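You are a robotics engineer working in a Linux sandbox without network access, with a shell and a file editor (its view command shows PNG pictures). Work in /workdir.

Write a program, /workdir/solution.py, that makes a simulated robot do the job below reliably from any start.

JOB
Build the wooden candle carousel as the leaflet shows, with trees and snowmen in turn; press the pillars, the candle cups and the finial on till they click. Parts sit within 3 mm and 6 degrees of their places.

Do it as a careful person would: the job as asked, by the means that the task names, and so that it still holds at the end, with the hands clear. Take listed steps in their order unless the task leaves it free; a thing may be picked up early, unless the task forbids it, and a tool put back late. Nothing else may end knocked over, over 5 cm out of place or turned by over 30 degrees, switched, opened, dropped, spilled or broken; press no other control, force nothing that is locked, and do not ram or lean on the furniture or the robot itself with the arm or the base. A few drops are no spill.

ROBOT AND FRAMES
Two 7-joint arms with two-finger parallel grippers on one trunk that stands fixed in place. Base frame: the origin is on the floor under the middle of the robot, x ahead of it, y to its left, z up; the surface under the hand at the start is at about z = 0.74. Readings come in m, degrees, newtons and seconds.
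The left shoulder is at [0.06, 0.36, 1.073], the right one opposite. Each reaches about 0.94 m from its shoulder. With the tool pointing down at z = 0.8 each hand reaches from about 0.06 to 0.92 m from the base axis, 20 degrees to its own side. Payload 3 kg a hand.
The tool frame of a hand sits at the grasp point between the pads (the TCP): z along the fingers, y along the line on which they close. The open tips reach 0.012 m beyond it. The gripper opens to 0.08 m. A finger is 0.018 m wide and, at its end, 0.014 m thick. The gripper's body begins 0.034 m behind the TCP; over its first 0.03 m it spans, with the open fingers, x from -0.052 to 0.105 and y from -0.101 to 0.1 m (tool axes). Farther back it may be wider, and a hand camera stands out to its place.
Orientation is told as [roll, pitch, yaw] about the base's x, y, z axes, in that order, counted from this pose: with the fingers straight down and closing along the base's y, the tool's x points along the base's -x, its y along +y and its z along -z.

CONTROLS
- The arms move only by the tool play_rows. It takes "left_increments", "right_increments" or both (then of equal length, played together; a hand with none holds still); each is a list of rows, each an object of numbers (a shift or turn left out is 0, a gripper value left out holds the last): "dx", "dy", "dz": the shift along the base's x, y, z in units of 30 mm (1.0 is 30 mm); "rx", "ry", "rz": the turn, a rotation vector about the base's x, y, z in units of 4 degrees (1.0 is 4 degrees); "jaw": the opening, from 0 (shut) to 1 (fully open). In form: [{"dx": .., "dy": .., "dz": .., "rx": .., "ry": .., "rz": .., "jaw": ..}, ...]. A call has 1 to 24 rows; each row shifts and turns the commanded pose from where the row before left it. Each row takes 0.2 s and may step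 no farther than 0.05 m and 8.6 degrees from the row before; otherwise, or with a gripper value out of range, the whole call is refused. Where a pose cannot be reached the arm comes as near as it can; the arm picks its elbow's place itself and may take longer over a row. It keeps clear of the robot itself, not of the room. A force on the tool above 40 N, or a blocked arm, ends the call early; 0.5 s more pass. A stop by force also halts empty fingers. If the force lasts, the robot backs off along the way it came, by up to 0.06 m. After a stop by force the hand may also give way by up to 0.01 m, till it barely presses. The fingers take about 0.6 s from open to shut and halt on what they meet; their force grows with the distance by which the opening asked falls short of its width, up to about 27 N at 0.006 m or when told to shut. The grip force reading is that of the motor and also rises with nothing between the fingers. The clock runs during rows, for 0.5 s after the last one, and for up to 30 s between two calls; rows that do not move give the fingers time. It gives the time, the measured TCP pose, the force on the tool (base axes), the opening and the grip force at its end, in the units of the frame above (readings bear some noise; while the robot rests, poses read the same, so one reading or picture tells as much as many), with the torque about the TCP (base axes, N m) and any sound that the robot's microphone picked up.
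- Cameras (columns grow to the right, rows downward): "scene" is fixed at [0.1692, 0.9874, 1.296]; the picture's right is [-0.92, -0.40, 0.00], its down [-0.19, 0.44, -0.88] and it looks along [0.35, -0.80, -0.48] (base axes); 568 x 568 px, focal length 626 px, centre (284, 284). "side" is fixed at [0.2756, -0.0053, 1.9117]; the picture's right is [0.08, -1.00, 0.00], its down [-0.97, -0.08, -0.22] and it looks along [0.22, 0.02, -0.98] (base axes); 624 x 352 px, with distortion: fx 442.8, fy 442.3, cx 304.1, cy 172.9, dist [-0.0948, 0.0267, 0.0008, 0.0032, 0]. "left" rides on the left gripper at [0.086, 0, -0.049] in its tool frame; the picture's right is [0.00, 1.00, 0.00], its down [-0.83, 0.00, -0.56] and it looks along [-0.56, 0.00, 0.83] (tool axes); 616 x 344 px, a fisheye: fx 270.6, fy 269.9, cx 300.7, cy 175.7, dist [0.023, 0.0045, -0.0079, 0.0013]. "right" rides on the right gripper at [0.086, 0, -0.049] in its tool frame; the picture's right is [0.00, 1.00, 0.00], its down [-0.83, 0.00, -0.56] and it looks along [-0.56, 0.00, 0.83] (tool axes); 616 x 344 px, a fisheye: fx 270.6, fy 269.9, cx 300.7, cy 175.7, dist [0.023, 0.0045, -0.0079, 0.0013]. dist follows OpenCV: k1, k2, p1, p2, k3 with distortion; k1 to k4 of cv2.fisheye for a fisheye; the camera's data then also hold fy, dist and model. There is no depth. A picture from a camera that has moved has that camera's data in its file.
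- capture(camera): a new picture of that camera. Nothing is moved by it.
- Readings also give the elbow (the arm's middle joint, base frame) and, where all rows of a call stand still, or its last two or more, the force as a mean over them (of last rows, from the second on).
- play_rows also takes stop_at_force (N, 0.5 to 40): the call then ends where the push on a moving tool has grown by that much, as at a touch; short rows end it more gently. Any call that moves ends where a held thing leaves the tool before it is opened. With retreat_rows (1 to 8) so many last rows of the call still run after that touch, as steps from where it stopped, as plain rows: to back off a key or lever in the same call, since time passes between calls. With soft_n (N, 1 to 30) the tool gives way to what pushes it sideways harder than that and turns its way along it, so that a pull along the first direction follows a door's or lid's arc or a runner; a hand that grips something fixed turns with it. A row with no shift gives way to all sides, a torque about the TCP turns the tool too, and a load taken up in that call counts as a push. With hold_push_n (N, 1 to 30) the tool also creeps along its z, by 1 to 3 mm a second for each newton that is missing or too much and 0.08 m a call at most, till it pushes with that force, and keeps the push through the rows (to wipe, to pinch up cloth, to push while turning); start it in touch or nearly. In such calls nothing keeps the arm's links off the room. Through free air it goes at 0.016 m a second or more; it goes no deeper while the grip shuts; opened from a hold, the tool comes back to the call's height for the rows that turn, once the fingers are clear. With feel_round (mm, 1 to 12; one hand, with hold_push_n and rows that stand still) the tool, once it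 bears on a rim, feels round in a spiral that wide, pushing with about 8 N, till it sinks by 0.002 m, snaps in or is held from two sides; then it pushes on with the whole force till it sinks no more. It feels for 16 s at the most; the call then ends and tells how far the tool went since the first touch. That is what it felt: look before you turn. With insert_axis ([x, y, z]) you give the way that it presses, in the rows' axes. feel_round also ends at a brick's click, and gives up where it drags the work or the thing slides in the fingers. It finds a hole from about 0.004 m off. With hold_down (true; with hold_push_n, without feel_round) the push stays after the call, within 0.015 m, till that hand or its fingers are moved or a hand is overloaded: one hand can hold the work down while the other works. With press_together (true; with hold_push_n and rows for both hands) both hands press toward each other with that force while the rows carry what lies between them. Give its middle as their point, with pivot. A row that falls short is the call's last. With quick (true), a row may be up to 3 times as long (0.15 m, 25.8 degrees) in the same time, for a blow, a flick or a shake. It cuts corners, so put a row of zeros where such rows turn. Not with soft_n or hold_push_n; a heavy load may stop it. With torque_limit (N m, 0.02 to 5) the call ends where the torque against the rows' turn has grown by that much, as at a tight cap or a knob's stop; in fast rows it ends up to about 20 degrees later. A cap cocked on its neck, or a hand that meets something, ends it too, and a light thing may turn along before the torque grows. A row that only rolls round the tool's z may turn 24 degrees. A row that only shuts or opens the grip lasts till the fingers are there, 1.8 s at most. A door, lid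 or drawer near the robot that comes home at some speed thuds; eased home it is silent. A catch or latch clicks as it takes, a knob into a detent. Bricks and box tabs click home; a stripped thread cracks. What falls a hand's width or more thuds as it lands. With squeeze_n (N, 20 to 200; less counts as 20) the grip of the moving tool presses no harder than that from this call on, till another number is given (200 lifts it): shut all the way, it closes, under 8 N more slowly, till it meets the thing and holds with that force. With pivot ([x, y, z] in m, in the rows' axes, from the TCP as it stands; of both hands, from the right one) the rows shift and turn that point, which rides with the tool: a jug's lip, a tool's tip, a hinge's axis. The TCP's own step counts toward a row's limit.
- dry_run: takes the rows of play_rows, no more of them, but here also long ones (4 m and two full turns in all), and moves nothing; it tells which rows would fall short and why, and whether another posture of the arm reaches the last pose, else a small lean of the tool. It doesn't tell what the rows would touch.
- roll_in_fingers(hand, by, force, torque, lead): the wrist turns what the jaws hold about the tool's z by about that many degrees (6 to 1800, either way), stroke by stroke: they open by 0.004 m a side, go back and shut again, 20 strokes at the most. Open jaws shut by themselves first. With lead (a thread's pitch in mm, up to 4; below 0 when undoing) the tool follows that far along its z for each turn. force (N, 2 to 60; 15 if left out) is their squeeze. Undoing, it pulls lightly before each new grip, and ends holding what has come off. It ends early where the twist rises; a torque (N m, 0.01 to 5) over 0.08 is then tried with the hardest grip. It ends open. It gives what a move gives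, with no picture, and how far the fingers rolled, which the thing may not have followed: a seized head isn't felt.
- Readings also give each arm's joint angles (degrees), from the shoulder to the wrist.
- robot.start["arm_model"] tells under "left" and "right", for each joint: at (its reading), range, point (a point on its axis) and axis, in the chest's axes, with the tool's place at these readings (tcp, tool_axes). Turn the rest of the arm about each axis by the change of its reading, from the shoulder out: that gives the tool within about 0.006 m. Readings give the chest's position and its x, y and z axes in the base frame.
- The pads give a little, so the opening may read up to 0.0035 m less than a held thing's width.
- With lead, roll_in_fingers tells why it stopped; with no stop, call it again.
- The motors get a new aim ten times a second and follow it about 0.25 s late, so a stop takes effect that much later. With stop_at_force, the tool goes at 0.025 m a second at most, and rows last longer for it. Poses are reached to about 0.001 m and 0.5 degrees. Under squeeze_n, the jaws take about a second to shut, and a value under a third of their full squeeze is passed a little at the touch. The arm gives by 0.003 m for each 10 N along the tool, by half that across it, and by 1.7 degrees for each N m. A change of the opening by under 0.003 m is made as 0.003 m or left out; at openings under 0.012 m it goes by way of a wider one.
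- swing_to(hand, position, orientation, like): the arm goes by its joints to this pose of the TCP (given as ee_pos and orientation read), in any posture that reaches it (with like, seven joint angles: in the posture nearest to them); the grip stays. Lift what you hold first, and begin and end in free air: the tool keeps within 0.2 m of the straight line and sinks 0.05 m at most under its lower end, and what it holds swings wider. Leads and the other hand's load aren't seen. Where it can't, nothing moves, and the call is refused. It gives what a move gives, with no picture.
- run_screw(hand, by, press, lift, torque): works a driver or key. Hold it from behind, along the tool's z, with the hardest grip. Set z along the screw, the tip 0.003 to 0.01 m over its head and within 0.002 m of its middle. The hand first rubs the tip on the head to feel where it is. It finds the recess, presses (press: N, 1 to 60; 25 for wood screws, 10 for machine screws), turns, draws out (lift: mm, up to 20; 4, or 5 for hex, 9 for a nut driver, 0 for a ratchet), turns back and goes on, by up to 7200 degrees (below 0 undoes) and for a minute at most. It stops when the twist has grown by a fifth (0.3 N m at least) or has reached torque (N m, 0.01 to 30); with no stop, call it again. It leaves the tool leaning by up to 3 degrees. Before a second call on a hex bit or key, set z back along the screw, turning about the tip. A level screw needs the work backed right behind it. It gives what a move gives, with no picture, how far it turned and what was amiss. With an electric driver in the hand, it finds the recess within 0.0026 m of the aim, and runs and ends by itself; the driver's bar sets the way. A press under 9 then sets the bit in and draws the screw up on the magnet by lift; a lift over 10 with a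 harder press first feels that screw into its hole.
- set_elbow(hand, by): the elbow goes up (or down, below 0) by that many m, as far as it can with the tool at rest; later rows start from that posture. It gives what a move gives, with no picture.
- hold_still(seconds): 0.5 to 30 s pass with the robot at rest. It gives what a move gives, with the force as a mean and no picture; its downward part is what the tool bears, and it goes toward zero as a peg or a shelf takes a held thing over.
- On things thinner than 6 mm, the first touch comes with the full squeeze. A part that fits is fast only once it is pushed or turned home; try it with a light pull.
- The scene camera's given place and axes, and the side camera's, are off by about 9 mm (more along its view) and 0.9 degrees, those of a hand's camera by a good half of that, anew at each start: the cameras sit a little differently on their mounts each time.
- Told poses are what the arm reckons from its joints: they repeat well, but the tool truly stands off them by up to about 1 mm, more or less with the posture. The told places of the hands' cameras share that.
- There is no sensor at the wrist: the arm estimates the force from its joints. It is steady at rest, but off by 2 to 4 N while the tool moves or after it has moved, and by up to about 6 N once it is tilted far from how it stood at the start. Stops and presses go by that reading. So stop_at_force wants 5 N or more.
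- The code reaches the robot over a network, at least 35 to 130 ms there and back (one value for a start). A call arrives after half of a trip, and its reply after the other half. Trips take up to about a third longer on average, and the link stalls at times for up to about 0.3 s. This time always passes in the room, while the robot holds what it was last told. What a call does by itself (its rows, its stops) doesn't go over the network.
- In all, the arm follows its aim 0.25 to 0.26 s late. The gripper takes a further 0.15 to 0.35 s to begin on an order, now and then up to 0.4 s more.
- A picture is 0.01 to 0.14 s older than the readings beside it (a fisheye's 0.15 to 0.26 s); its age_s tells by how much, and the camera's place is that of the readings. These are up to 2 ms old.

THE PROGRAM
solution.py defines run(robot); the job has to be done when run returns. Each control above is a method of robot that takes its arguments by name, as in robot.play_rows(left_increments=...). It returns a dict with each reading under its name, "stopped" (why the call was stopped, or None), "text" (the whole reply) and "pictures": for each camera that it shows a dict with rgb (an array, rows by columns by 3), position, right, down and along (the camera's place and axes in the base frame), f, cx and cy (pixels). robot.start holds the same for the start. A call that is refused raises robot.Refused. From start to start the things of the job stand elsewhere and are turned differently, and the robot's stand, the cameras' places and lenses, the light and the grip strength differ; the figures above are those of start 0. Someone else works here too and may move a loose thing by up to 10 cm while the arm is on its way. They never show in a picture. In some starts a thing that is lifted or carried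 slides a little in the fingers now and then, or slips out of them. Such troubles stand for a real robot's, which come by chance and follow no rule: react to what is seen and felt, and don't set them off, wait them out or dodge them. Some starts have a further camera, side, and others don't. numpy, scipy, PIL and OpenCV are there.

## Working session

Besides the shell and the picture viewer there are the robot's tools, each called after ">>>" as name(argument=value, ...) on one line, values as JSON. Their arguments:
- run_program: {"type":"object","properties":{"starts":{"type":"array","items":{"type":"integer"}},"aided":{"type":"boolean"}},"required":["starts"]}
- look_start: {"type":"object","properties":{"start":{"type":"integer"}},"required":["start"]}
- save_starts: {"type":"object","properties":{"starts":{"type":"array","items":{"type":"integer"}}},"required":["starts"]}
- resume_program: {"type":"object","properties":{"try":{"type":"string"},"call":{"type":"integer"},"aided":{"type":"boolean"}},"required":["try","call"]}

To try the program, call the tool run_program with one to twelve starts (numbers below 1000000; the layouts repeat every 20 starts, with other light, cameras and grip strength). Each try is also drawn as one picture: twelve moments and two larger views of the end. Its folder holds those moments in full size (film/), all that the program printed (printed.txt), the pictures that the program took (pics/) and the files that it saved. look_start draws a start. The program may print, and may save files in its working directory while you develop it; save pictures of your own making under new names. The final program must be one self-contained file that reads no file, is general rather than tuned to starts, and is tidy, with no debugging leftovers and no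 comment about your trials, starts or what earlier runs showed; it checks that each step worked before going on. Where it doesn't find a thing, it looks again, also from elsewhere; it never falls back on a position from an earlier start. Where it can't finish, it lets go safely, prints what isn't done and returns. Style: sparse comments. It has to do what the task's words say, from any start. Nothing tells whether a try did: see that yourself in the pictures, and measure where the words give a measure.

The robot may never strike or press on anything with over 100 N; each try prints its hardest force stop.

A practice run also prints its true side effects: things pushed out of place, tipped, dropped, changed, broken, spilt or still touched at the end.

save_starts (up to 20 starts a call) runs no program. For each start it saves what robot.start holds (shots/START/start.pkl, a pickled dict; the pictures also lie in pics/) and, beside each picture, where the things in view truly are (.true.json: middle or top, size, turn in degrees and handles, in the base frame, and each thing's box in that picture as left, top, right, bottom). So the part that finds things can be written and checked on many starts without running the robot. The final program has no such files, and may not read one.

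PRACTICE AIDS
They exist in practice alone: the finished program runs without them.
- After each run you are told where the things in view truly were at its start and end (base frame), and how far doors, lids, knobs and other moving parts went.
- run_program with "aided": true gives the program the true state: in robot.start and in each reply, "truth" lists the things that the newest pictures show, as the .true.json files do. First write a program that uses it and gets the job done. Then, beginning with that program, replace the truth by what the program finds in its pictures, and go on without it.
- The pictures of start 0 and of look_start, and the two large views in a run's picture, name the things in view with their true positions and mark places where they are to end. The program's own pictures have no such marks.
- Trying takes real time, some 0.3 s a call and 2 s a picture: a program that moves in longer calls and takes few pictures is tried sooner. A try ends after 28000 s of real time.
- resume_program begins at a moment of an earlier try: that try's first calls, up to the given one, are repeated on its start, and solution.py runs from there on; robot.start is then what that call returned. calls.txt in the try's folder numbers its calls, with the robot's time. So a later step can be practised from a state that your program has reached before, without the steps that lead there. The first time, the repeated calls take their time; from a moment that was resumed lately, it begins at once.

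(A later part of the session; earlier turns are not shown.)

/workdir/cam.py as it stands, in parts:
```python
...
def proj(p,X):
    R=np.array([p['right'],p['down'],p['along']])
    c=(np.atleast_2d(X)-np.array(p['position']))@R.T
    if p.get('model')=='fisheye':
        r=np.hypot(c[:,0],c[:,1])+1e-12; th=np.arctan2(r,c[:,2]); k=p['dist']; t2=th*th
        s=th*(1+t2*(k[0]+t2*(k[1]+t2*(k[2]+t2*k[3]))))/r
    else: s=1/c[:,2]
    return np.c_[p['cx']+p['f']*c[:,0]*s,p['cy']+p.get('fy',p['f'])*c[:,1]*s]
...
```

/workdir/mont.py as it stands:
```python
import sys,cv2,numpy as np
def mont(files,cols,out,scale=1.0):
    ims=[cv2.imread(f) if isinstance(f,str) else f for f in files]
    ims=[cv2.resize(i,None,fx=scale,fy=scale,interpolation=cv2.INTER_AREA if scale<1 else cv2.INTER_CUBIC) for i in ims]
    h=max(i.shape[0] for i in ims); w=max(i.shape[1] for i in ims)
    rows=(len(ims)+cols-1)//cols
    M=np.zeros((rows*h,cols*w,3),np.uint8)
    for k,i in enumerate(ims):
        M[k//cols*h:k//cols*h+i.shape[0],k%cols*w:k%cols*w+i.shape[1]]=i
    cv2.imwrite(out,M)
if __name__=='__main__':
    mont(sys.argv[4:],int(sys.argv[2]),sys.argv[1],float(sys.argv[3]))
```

View /workdir/v/a.jpg

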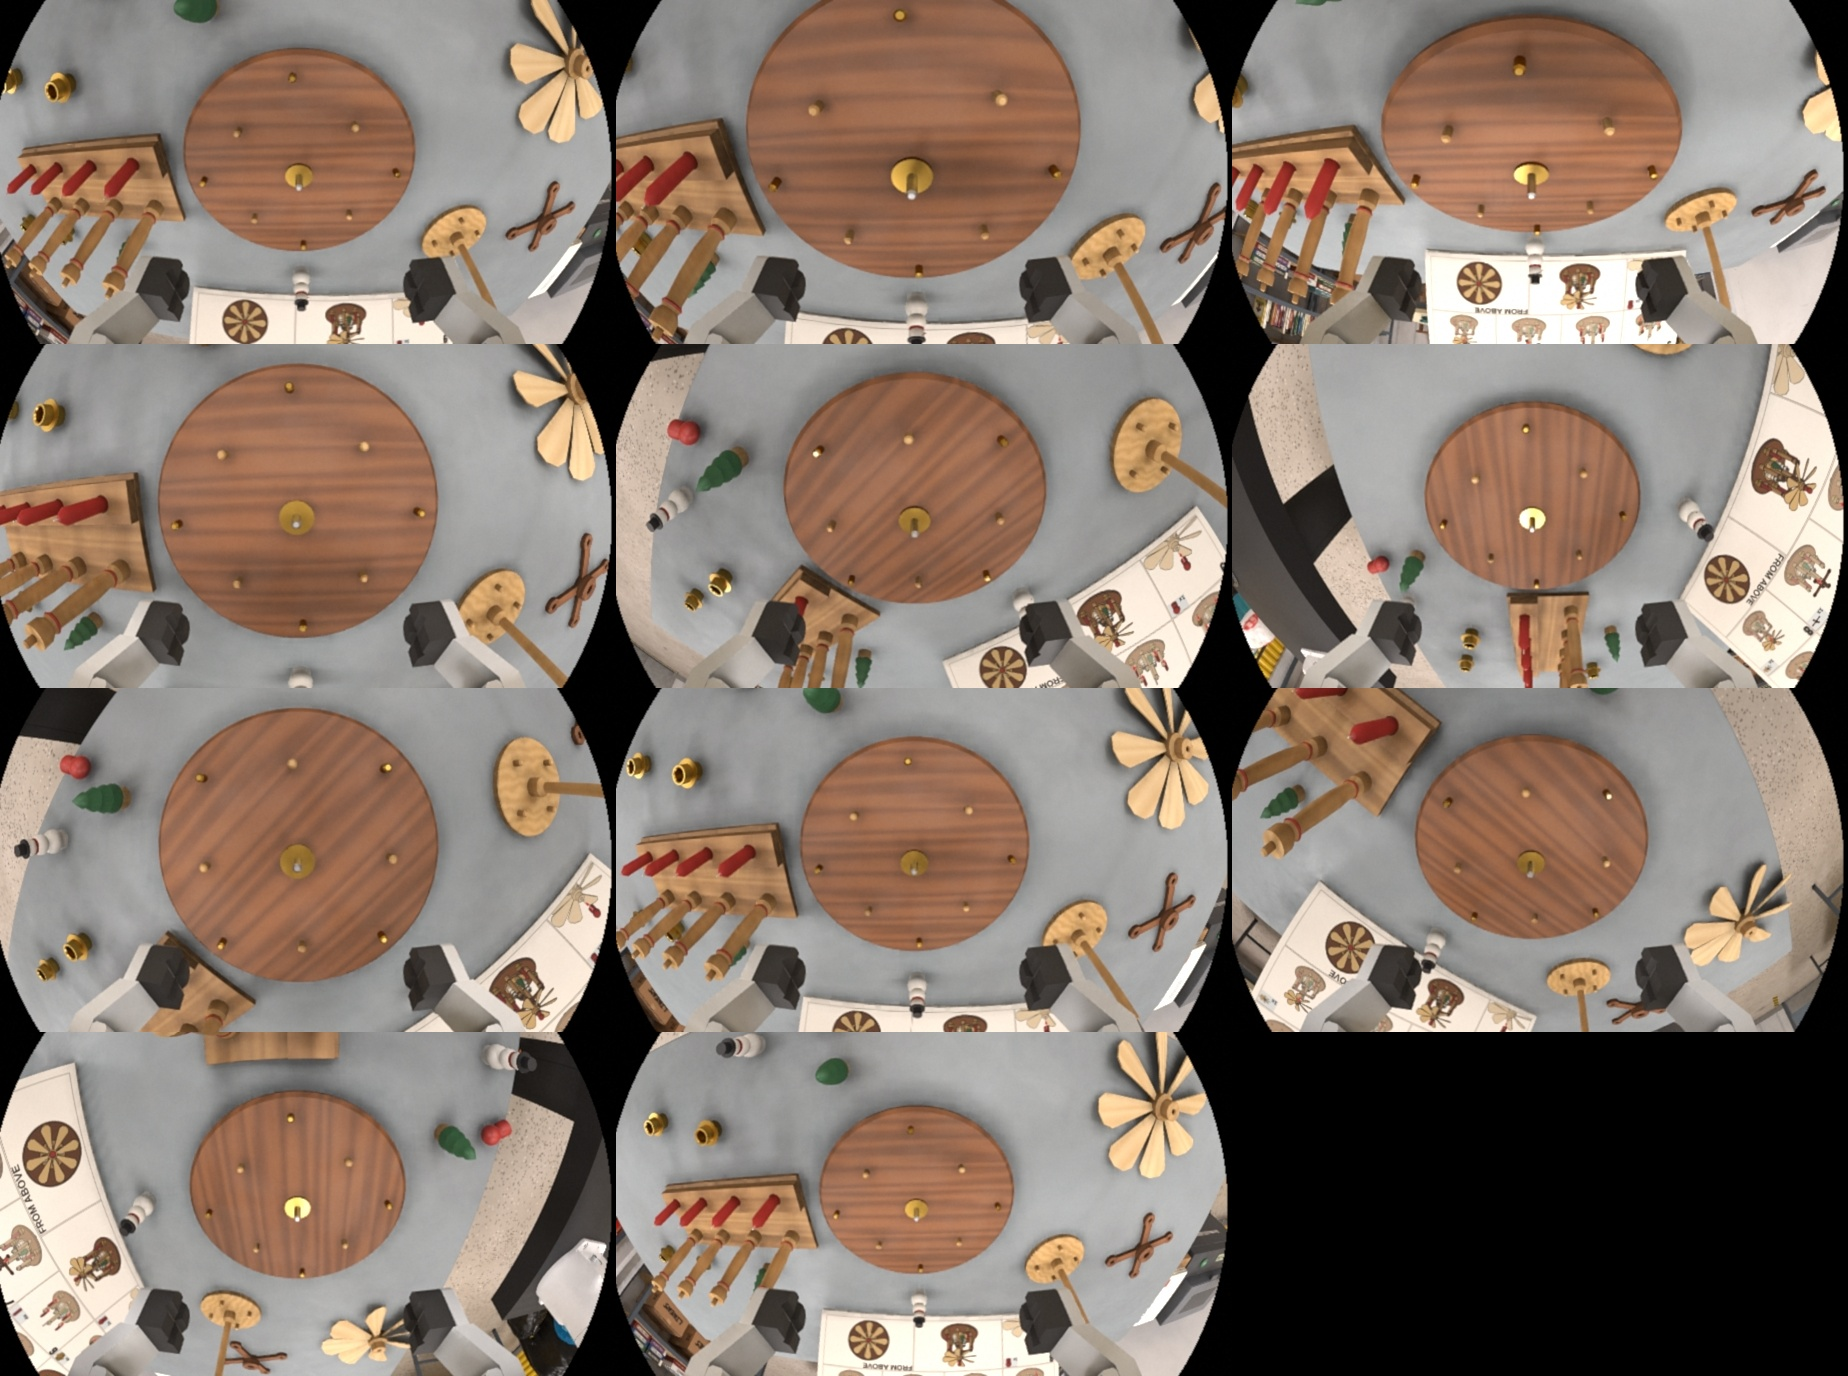

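View /workdir/v/b.jpg

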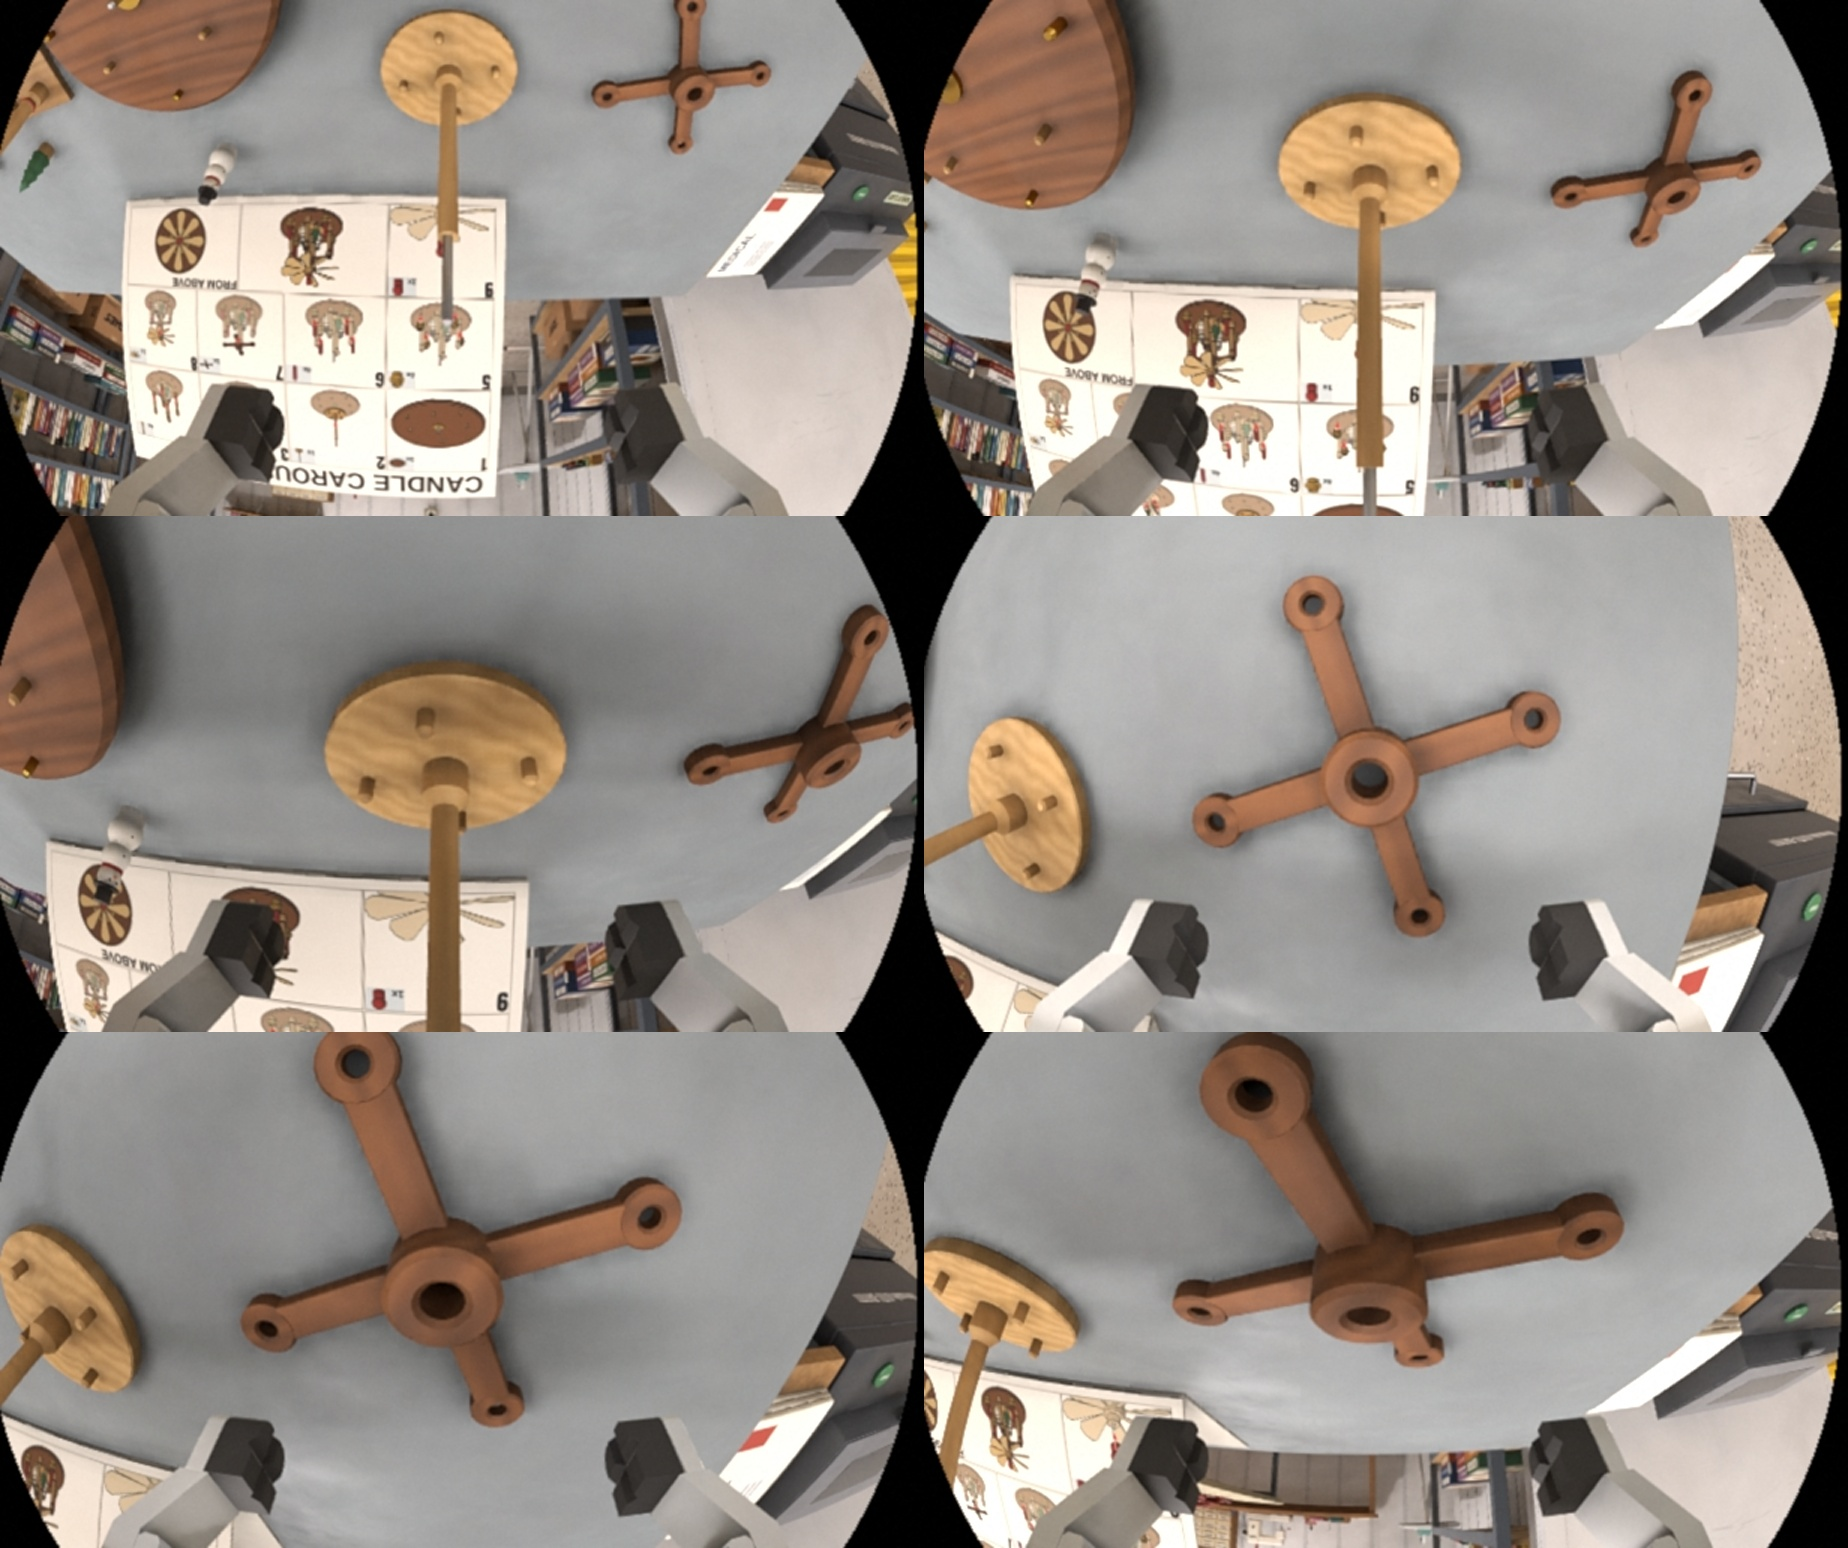

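```bash
cd /workdir; cd runs/003_start7; python3 ../../mont.py ../../v/a.jpg 2 1.5 fan_*.png rack*.png cup*.png;  python3 ../../mont.py ../../v/b.jpg 2 1.5 tree*.png snow*.png hand*.png
```

```text
(no output)
```

View /workdir/v/a.jpg

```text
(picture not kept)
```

View /workdir/v/b.jpg

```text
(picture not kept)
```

```bash
cd /workdir; cat > crop.py <<'E'
import cv2,numpy as np,sys
from mont import mont
def crop(f,x0,y0,x1,y1,s,grid=True,flip=False):
    im=cv2.imread(f) if isinstance(f,str) else f
    c=cv2.resize(im[y0:y1,x0:x1],None,fx=s,fy=s,interpolation=cv2.INTER_CUBIC)
    if grid:
        for x in range((x0//10+1)*10,x1,10):
            X=int((x-x0+.5)*s); cv2.line(c,(X,0),(X,6),(255,255,0),1)
            if x%20==0: cv2.putText(c,str(x),(X-12,18),0,0.4,(255,255,0),1)
        for y in range((y0//10+1)*10,y1,10):
            Y=int((y-y0+.5)*s); cv2.line(c,(0,Y),(6,Y),(255,255,0),1)
            if y%20==0: cv2.putText(c,str(y),(8,Y+4),0,0.4,(255,255,0),1)
    return c
E
python3 -c "
from crop import *
R='runs/003_start7/'
mont([crop(R+'tree1.png',250,160,520,290,3),crop(R+'hand0.png',240,100,420,280,4),crop(R+'hand1.png',200,100,410,280,4),crop(R+'hand2.png',200,100,410,280,4),crop(R+'fan_0.png',60,240,200,344,6),crop(R+'hand0.png',380,240,520,344,6)],2,'v/a.jpg')
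"
```

```text
(no output)
```

View /workdir/v/a.jpg

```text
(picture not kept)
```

```bash
cd /workdir; cat > off.py <<'E'
# offline measuring tools
import numpy as np, cv2, pickle, glob
from scipy.spatial.transform import Rotation as Rot
from scipy.optimize import least_squares
from scipy.ndimage import map_coordinates
from crop import crop
from mont import mont
class V:
    def __init__(s,p,corr=None):
        if isinstance(p,str): s.name=p; p=pickle.load(open(p,'rb'))
        s.p=p; s.rgb=p['rgb']; s.C0=np.array(p['position'],float)
        M=np.array([p['right'],p['down'],p['along']],float); u,_,vt=np.linalg.svd(M); s.M0=u@vt
        f=s.rgb.astype(np.float32)
        s.feat=np.dstack([f.mean(2),(f[...,0]-f[...,1])*1.0,((f[...,0]+f[...,1])/2-f[...,2])*1.0])
        s.feat=cv2.GaussianBlur(s.feat,(0,0),0.6)
        s.set(np.zeros(6) if corr is None else corr)
    def set(s,c):
        s.C=s.C0+c[:3]@s.M0; s.M=Rot.from_rotvec(c[3:6]).as_matrix()@s.M0
    def proj(s,X):
        p=s.p; c=(np.atleast_2d(X)-s.C)@s.M.T
        r=np.hypot(c[:,0],c[:,1])+1e-12; th=np.arctan2(r,c[:,2]); k=p['dist']; t2=th*th
        q=th*(1+t2*(k[0]+t2*(k[1]+t2*(k[2]+t2*k[3]))))/r
        return np.c_[p['cx']+p['f']*c[:,0]*q,p['cy']+p['fy']*c[:,1]*q]
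    def ray(s,uv):
        p=s.p; uv=np.atleast_2d(np.asarray(uv,float))
        x=(uv[:,0]-p['cx'])/p['f']; y=(uv[:,1]-p['cy'])/p['fy']
        rd=np.hypot(x,y)+1e-12; th=rd.copy(); k=p['dist']
        for _ in range(8):
            t2=th*th; th=rd/(1+t2*(k[0]+t2*(k[1]+t2*(k[2]+t2*k[3]))))
        return np.c_[x/rd*np.sin(th),y/rd*np.sin(th),np.cos(th)]@s.M
    def plane(s,uv,z):
        d=s.ray(uv); return s.C+d*((z-s.C[2])/d[:,2])[:,None]
    def rz(s,uv,axis):
        # radius and height of a silhouette pixel about a vertical axis
        d=s.ray(uv); a=np.asarray(axis)[:2]-s.C[:2]; t=(d[:,:2]@a)/(d[:,:2]**2).sum(1)
        P=s.C+d*t[:,None]; return np.c_[np.linalg.norm(P[:,:2]-np.asarray(axis)[:2],axis=1),P[:,2]]
    def edges(s,uv,n,L):
        t=np.arange(-L-0.5,L+0.51,0.25)
        q=uv[:,None]+n[:,None]*t[None,:,None]
        tn=np.c_[-n[:,1],n[:,0]][:,None]
        f=sum(cv2.remap(s.feat,(q+tn*k)[...,0].astype(np.float32),(q+tn*k)[...,1].astype(np.float32),cv2.INTER_CUBIC) for k in(-.7,0,.7))/3
        g=np.linalg.norm(f[:,4:]-f[:,:-4],axis=2); t=t[2:-2]
        pk=np.zeros_like(g,bool); pk[:,1:-1]=(g[:,1:-1]>=g[:,2:])&(g[:,1:-1]>=g[:,:-2])
        sc=np.sqrt(g)*pk*np.exp(-.5*(t/(L*0.8))**2)
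        i=np.clip(sc.argmax(1),1,len(t)-2); k=np.arange(len(uv))
        a,b,c=g[k,i-1],g[k,i],g[k,i+1]
        off=t[i]+0.25*np.clip(.5*(a-c)/np.minimum(a-2*b+c,-1e-6),-1,1)
        w=np.clip(b/15,0,1)*(sc.max(1)>0)
        return off,w
def tri(obs):
    A=np.zeros((3,3));b=np.zeros(3)
    for v,uv in obs:
        d=v.ray(uv)[0]; M=np.eye(3)-np.outer(d,d); A+=M; b+=M@v.C
    return np.linalg.solve(A,b)
def lathe_samples(prof,C,step,crease=True):
    """prof: (r,z) from bottom axis outward/up to top axis. C camera in the object's frame. -> i,t,phi,tangent"""
    prof=np.asarray(prof,float); d=np.diff(prof,axis=0); ln=np.hypot(*d.T)+1e-12; nr,nz=d[:,1]/ln,-d[:,0]/ln
    rho,a0=np.hypot(C[0],C[1]),np.arctan2(C[1],C[0]); out=[]
    face=lambda j,r,z,ph:nr[j]*(rho*np.cos(ph)-r)+nz[j]*(C[2]-z)>0
    for j in range(len(d)):
        if abs(nr[j])>1e-3:
            c=(nr[j]*prof[j,0]+nz[j]*(prof[j,1]-C[2]))/(nr[j]*rho)
            if abs(c)<1 and nr[j]>0:
                m=max(1,int(ln[j]/step))
                for sg in(1,-1):
                    ph=a0+sg*np.arccos(c)
                    for t in (np.arange(m)+.5)/m: out.append((j,t,ph,d[j,0]*np.cos(ph)/ln[j],d[j,0]*np.sin(ph)/ln[j],d[j,1]/ln[j],1))
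        r,z=prof[j]
        if j>0 and r>1e-4:
            m=max(8,int(2*np.pi*r/step)); ph=(np.arange(m)+.5)/m*2*np.pi
            f0,f1=face(j-1,r,z,ph),face(j,r,z,ph)
            bend=nr[j-1]*nz[j]-nz[j-1]*nr[j]; dot=nr[j-1]*nr[j]+nz[j-1]*nz[j]
            sil=(f0!=f1)&(bend>0); cr=f0&f1&(dot<0.8)&crease
            for p_,s_ in zip(ph[sil|cr],sil[sil|cr]): out.append((j,0,a0+p_,-np.sin(a0+p_),np.cos(a0+p_),0,s_))
    S=np.array(out).reshape(-1,7)
    P=lathe_pts(prof,S)
    return S[~hidden(prof,P,C)]
def inside(prof,r,z):
    a,b=prof[:-1],prof[1:]; cnt=np.zeros(r.shape,int)
    for p,q in zip(a,b):
        if p[1]!=q[1]:
            m=(z>=min(p[1],q[1]))&(z<max(p[1],q[1])); cnt+=m&(r<p[0]+(z-p[1])/(q[1]-p[1])*(q[0]-p[0])-1e-4)
    return cnt%2==1
def hidden(prof,P,C):
    prof=np.asarray(prof,float)
    d=C-P; d/=np.linalg.norm(d,axis=1)[:,None]; t=np.r_[np.arange(0.0008,0.02,0.0006),np.arange(0.02,0.16,0.002)]
    Q=P[:,None]+d[:,None]*t[None,:,None]
    return inside(prof,np.hypot(Q[...,0],Q[...,1]),Q[...,2]).any(1)
def lathe_pts(prof,S):
    prof=np.asarray(prof,float); i=S[:,0].astype(int); t=S[:,1:2]
    rz=prof[i]*(1-t)+prof[i+1]*t
    return np.c_[rz[:,0]*np.cos(S[:,2]),rz[:,0]*np.sin(S[:,2]),rz[:,1]]
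def fit(views,model,x,sig,Ls=(4,3,2,1.5,1.5),camfn=None,step=2.0,crease=True,mask=None,verbose=True):
    """model(x)->list of (prof,pos,R); camfn(x,k)->corr"""
    x=np.array(x,float); x0=x.copy(); sig=np.asarray(sig,float)
    def setc(x):
        if camfn:
            for k,v in enumerate(views): v.set(camfn(x,k))
    for L in Ls:
        setc(x); obs=[]; parts=model(x)
        for k,v in enumerate(views):
            for j,(prof,pos,R) in enumerate(parts):
                C=(v.C-pos)@R; S=lathe_samples(prof,C,step*np.linalg.norm(C)/270*(2.5 if np.max(np.array(prof)[:,0])>0.05 else 1),crease)
                if not len(S): continue
                P=lathe_pts(prof,S)@R.T+pos; ok=np.ones(len(P),bool)
                for j2,(pr2,pos2,R2) in enumerate(parts):
                    if j2!=j: ok&=~hidden(pr2,(P-pos2)@R2,(v.C-pos2)@R2)
                uv=v.proj(P); tn=v.proj(P+1e-4*S[:,3:6]@R.T)-uv; tn/=np.linalg.norm(tn,axis=1)[:,None]+1e-12
                n=np.c_[tn[:,1],-tn[:,0]]
                ok&=(uv[:,0]>30)&(uv[:,0]<580)&(uv[:,1]>4)&(uv[:,1]<339)&~((uv[:,1]>245)&(np.abs(np.abs(uv[:,0]-300)-160)<70))
                if ok.sum()<2: continue
                off,w=v.edges(uv[ok],n[ok],L)
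                obs.append((k,j,S[ok],uv[ok]+n[ok]*off[:,None],n[ok],w))
        def res(y):
            xx=x0+y*sig; setc(xx); parts=model(xx); r=[]
            for k,j,S,e,n,w in obs:
                prof,pos,R=parts[j]; r.append(((views[k].proj(lathe_pts(prof,S)@R.T+pos)-e)*n).sum(1))
            return np.concatenate(r)
        W=np.concatenate([o[5] for o in obs]); y=(x-x0)/sig
        r0=res(y); J=np.stack([(res(y+1e-3*e)-r0)/1e-3 for e in np.eye(len(y))],1); dy=np.zeros(len(y))
        for it in range(15):
            r=r0+J@dy; w=W/(1+(r/(L*0.25))**2)/0.5**2
            H=J.T@(J*w[:,None])+np.eye(len(y)); dy=-np.linalg.solve(H,J.T@(w*r0)+y)
        x=x0+(y+dy)*sig
    setc(x)
    if verbose: print('n',len(r),'mad',np.median(np.abs(r[W>.5])).round(3))
    fit.sd=np.sqrt(np.diag(np.linalg.inv(H)))*sig; fit.obs=obs
    return x
def draw(v,parts,s=4,pad=15,box=None,crease=True):
    UV=[]
    for prof,pos,R in parts:
        C=(v.C-pos)@R; S=lathe_samples(prof,C,2*np.linalg.norm(C)/270,crease)
        if len(S): UV.append(v.proj(lathe_pts(prof,S)@R.T+pos))
    UV=np.vstack(UV)
    x0,y0=np.maximum(UV.min(0).astype(int)-pad,0); x1,y1=np.minimum(UV.max(0).astype(int)+pad,(616,344))
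    if box: x0,y0,x1,y1=box
    c=crop(v.rgb[...,::-1].copy(),x0,y0,x1,y1,s)
    for u in UV: cv2.circle(c,(int((u[0]-x0+.5)*s),int((u[1]-y0+.5)*s)),1,(0,255,0),-1)
    return c
I3=np.eye(3)
def peg(r,h,c): return [(0,0),(r,0),(r,h-c),(r-c,h),(0,h)]
E
cat > m1.py <<'E'
from off import *
np.set_printoptions(precision=2,suppress=True,linewidth=200)
R='runs/003_start7/'
names='x y yaw ztop thick ch rw pr ph rb br bh wr wh cr chh'.split()
def model(x):
    X,Y,yaw,zt,th,ch,rw,pr,ph,rb,br,bh,wr,wh,cr,chh=x[:16]
    c=np.array([X,Y,zt]); out=[([(0,-th),(0.108,-th),(0.108,-ch),(0.108-ch,0),(0,0)],c,I3),([(0,0),(wr,0),(wr,wh),(cr,wh),(cr,chh-0.001),(cr-0.001,chh),(0,chh)],c,I3)]
    for k in range(8):
        a=yaw+k*np.pi/4; r=rw if k%2 else rb
        out.append((peg(pr,ph,0.001) if k%2 else peg(br,bh,0.001),c+r*np.array([np.cos(a),np.sin(a),0]),I3))
    return out
if __name__=='__main__':
  for h in('left','right'):
    vs=[V(f) for f in sorted(glob.glob(R+f'base_{h}_*.pkl'))]
    x=np.r_[0.605,0.172,np.radians(93),0.761,0.012,0.002,0.068,0.003,0.01,0.09,0.003,0.01,0.014,0.002,0.003,0.022,np.zeros(6)]
    sig=np.r_[.003,.003,.03,.002,np.ones(12)*1e-5,[.005]*3,[.01]*3]
    x=fit(vs,lambda x:model(x)[:2],x,sig,Ls=(10,8,6,4,3),camfn=lambda x,k:x[16:],crease=False)
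    sig[4:16]=0.001; sig[[6,9]]=0.003
    x=fit(vs,model,x,sig,Ls=(5,4,3,2,2,1.5,1.5,1.5),camfn=lambda x,k:x[16:])
    print(dict(zip(names,(x[:16]*1000).round(2).tolist()))); print(x[16:]*1000, fit.sd[16:]*1000)
    np.save(f'cal7_{h}.npy',x)
    mont([draw(v,model(x),3) for v in vs[1:5]],2,f'v/{h}.jpg')
E
time python3 m1.py
```

```text
n 2690 mad 0.578
n 7775 mad 0.417
{'x': 605.19, 'y': 172.41, 'yaw': 1610.29, 'ztop': 759.16, 'thick': 5.54, 'ch': 0.03, 'rw': 66.08, 'pr': 2.77, 'ph': 13.42, 'rb': 88.0, 'br': 2.64, 'bh': 13.19, 'wr': 11.99, 'wh': 6.44, 'cr': 2.87, 'chh': 24.03}
[  3.4    4.49  10.51  -8.7    6.17 -11.44] [0.07 0.08 0.06 0.26 0.28 0.62]
n 2575 mad 0.459
n 7201 mad 0.379
{'x': 605.76, 'y': 172.01, 'yaw': 1607.59, 'ztop': 763.39, 'thick': 10.19, 'ch': 3.92, 'rw': 66.02, 'pr': 2.75, 'ph': 9.84, 'rb': 88.08, 'br': 2.75, 'bh': 9.49, 'wr': 11.99, 'wh': 3.07, 'cr': 2.57, 'chh': 20.77}
[ 1.18  3.83 -2.4  -4.93 10.28  1.89] [0.08 0.09 0.06 0.27 0.31 0.68]
real	0m8.429s
user	0m10.872s
sys	0m0.184s
```

View /workdir/v/right.jpg

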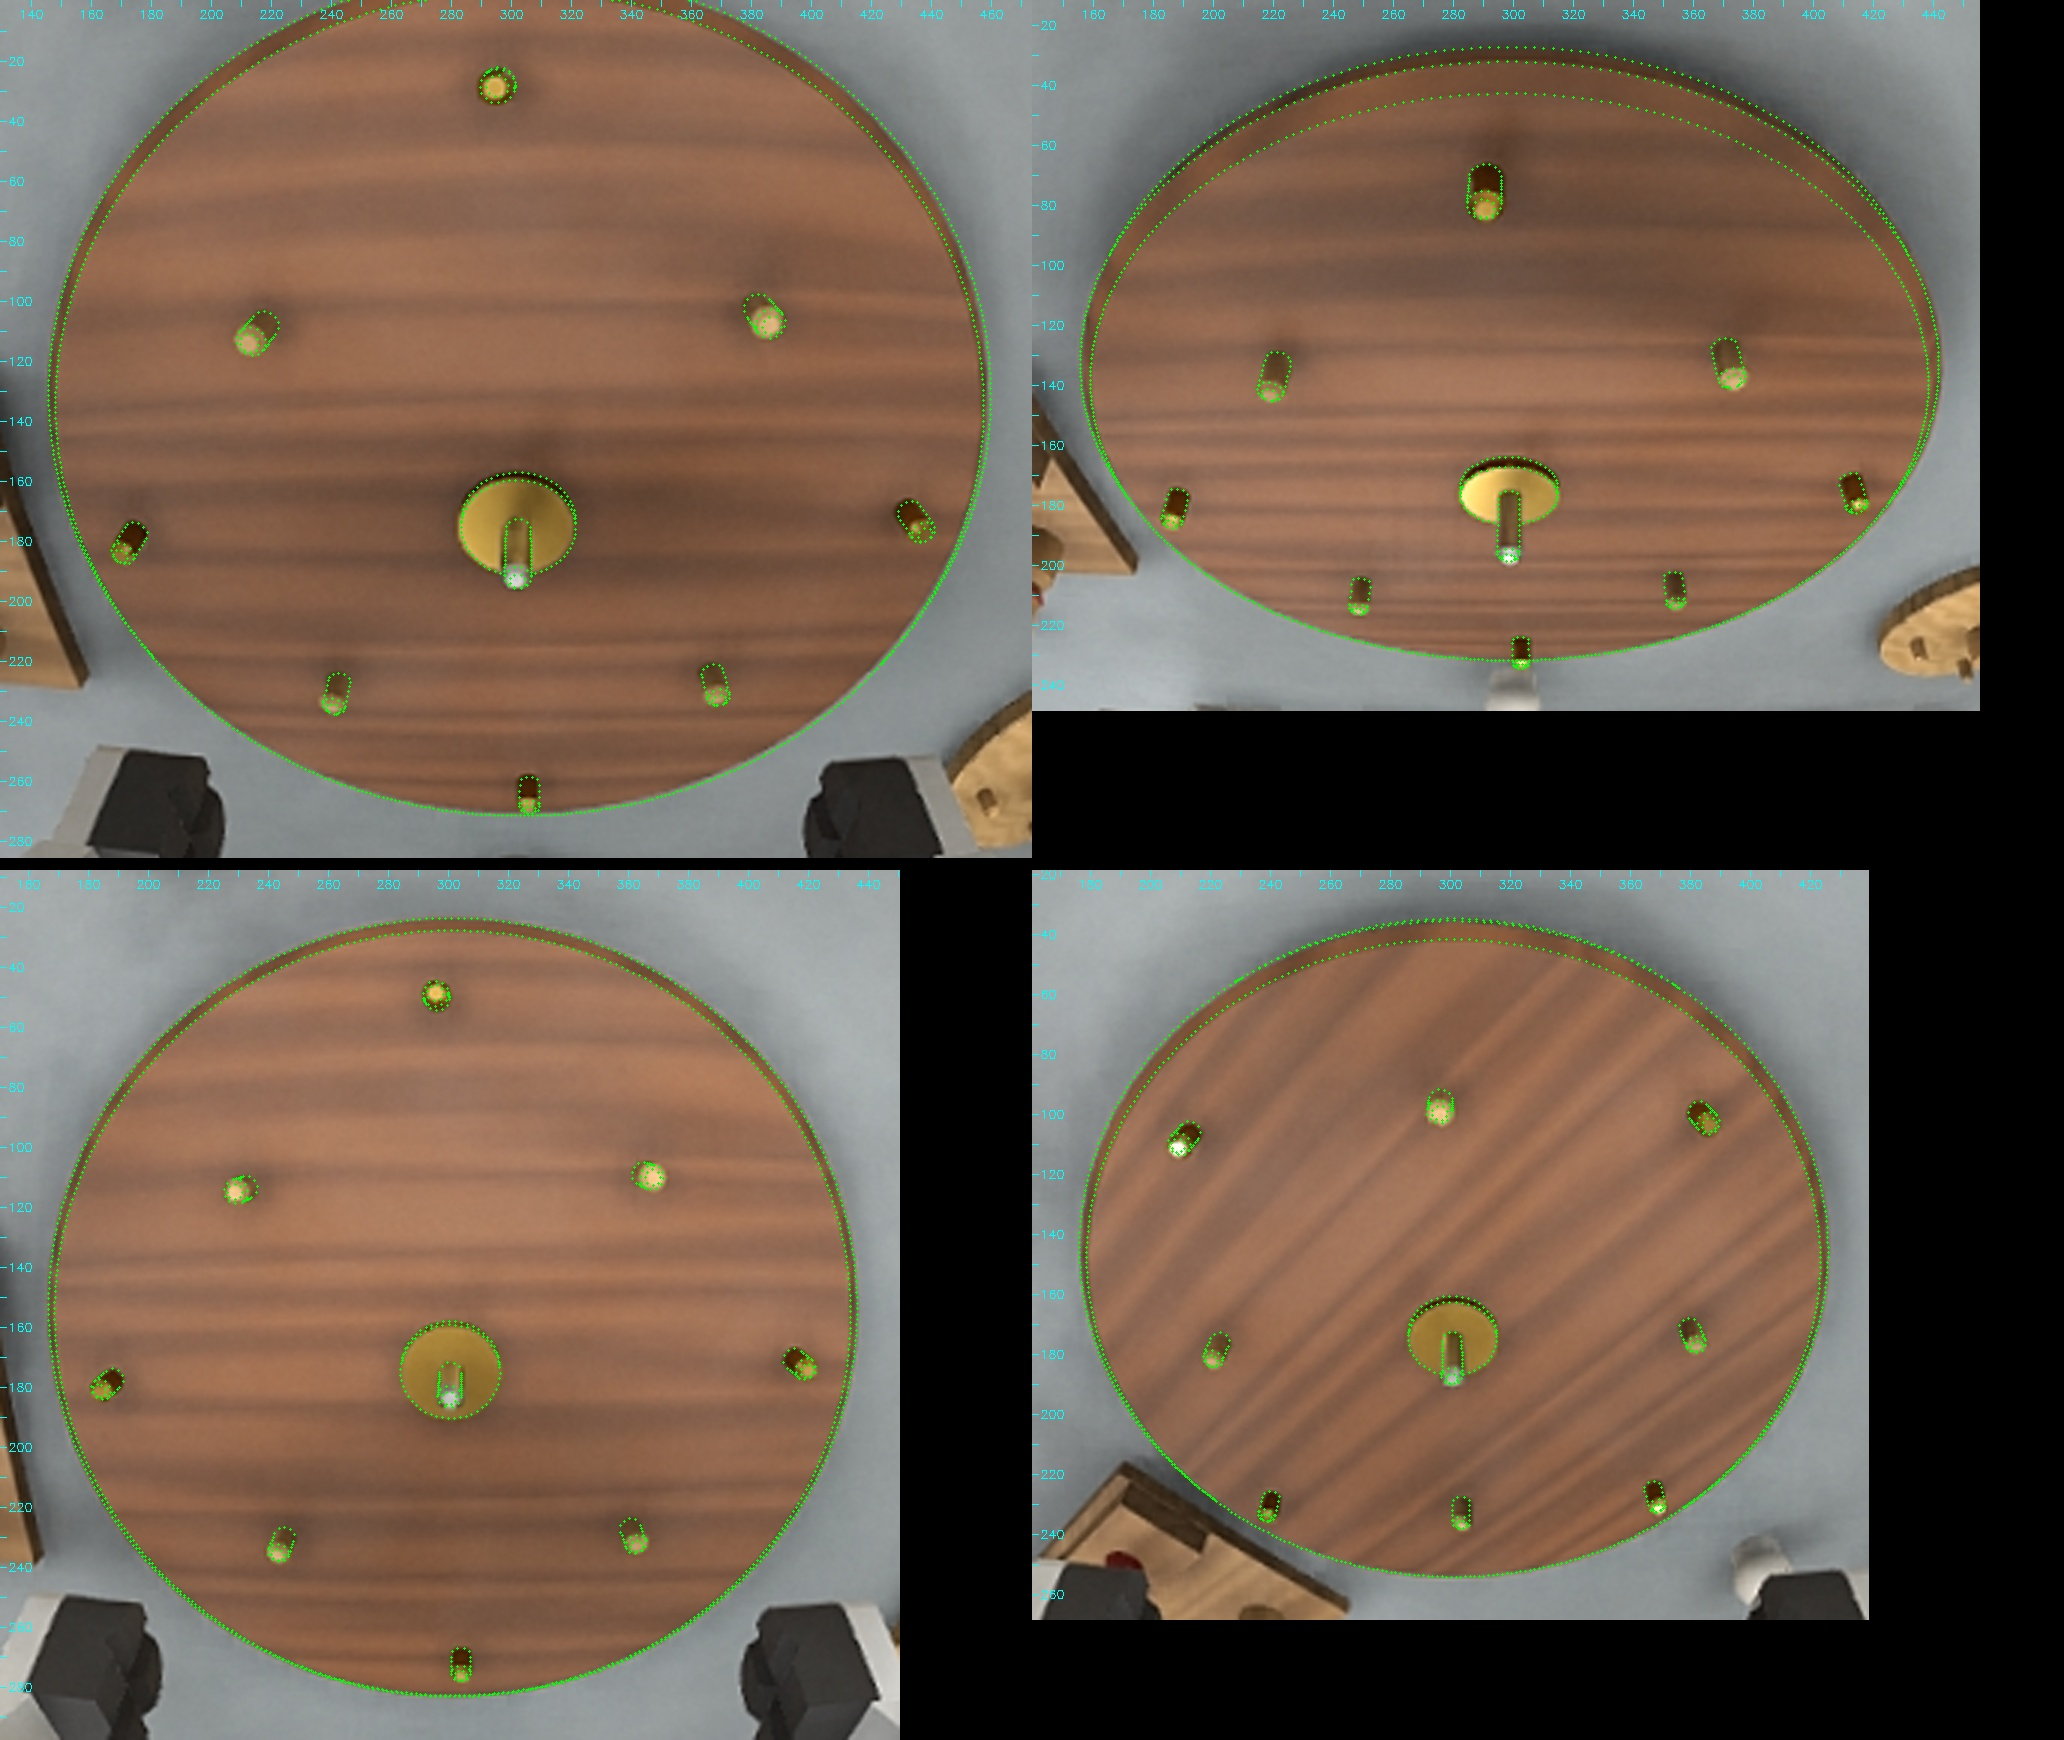

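```bash
cd /workdir; cat > m2.py <<'E'
from off import *
import m1
np.set_printoptions(precision=2,suppress=True,linewidth=200)
R='runs/003_start7/'
cal={}
for h in('left','right'):
    vs=[V(f) for f in sorted(glob.glob(R+f'base_{h}_*.pkl'))]
    x=np.load(f'cal7_{h}.npy'); x[3:16]=[0.763,0.012,0.004,0.066,0.00275,0.01,0.088,0.00275,0.0095,0.012,0.003,0.0025,0.02]
    sig=np.r_[.003,.003,.03,.002,np.ones(12)*1e-5,[.005]*3,[.01]*3]; sig[[4,5,8,11,13,15]]=0.0005
    x=fit(vs,m1.model,x,sig,Ls=(3,2,2,1.5,1.5,1.5),camfn=lambda x,k:x[16:])
    print(dict(zip(m1.names,(x[:16]*1000).round(2).tolist()))); print(x[16:]*1000)
    cal[h]=x[16:]
pickle.dump(cal,open('cal7.pkl','wb'))
E
python3 m2.py
cat >> off.py <<'E'
def rectify(v,axis,z0,z1,rmax,ppm=8):
    a=np.asarray(axis,float)[:2]; d=a-v.C[:2]; d/=np.linalg.norm(d); e=np.array([d[1],-d[0]])
    r=np.arange(-rmax,rmax,1/ppm)/1000; z=np.arange(z1,z0,-1/ppm)/1000
    Rr,Z=np.meshgrid(r,z); P=np.c_[a[0]+Rr.ravel()*e[0],a[1]+Rr.ravel()*e[1],0.74+Z.ravel()]
    uv=v.proj(P).reshape(*Z.shape,2).astype(np.float32)
    im=cv2.remap(v.rgb[...,::-1].copy(),uv[...,0],uv[...,1],cv2.INTER_CUBIC)
    for zz in range(int(z0),int(z1)):
        Y=int((z1-zz)*ppm); cv2.line(im,(0,Y),(10 if zz%5==0 else 4,Y),(255,255,0),1)
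        if zz%5==0: cv2.putText(im,str(zz),(12,Y+4),0,0.4,(255,255,0),1)
    for rr in range(-int(rmax),int(rmax)):
        X=int((rr+rmax)*ppm); cv2.line(im,(X,0),(X,10 if rr%5==0 else 4),(255,255,0),1)
        if rr%5==0: cv2.putText(im,str(rr),(X-6,22),0,0.4,(255,255,0),1)
    return im
E
python3 -c "
from off import *
R='runs/003_start7/'; cal=pickle.load(open('cal7.pkl','rb'))
r=lambda n:V(R+n+'.pkl',cal['right']); l=lambda n:V(R+n+'.pkl',cal['left'])
a=[rectify(r('cup1'),(0.477,-0.161),-12,70,22,10),rectify(r('tree1'),(0.461,0.101),-12,70,22,10),rectify(r('snowman1'),(0.421,0.015),-12,70,22,10),rectify(r('cup1'),(0.595,-0.173),0,82,22,10)]
mont(a,4,'v/a.jpg')
a=[rectify(r('rack1'),(0.658,-0.052),0,140,22,7),rectify(r('rack0'),(0.658,-0.052),0,140,22,7),rectify(l('tt_1'),(0.711,0.374),-20,120,22,7),rectify(l('tt_0'),(0.711,0.374),60,200,22,7),rectify(l('fan_2'),(0.47,0.464),-20,60,22,7),rectify(l('frame_2'),(0.706,0.555),-20,60,22,7)]
mont(a,6,'v/b.jpg')
"
```

```text
n 7402 mad 0.444
{'x': 605.15, 'y': 172.39, 'yaw': 1609.15, 'ztop': 762.87, 'thick': 9.42, 'ch': 3.95, 'rw': 66.0, 'pr': 2.75, 'ph': 9.7, 'rb': 88.0, 'br': 2.75, 'bh': 9.43, 'wr': 12.0, 'wh': 2.61, 'cr': 2.51, 'chh': 20.52}
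[  3.4    4.26  10.62  -8.04   6.33 -12.92]
n 7175 mad 0.371
{'x': 605.75, 'y': 171.97, 'yaw': 1611.0, 'ztop': 763.34, 'thick': 10.37, 'ch': 3.97, 'rw': 66.0, 'pr': 2.75, 'ph': 9.77, 'rb': 88.0, 'br': 2.75, 'bh': 9.42, 'wr': 12.0, 'wh': 3.02, 'cr': 2.5, 'chh': 20.56}
[ 0.88  3.58 -2.24 -4.2   9.09  4.45]
```

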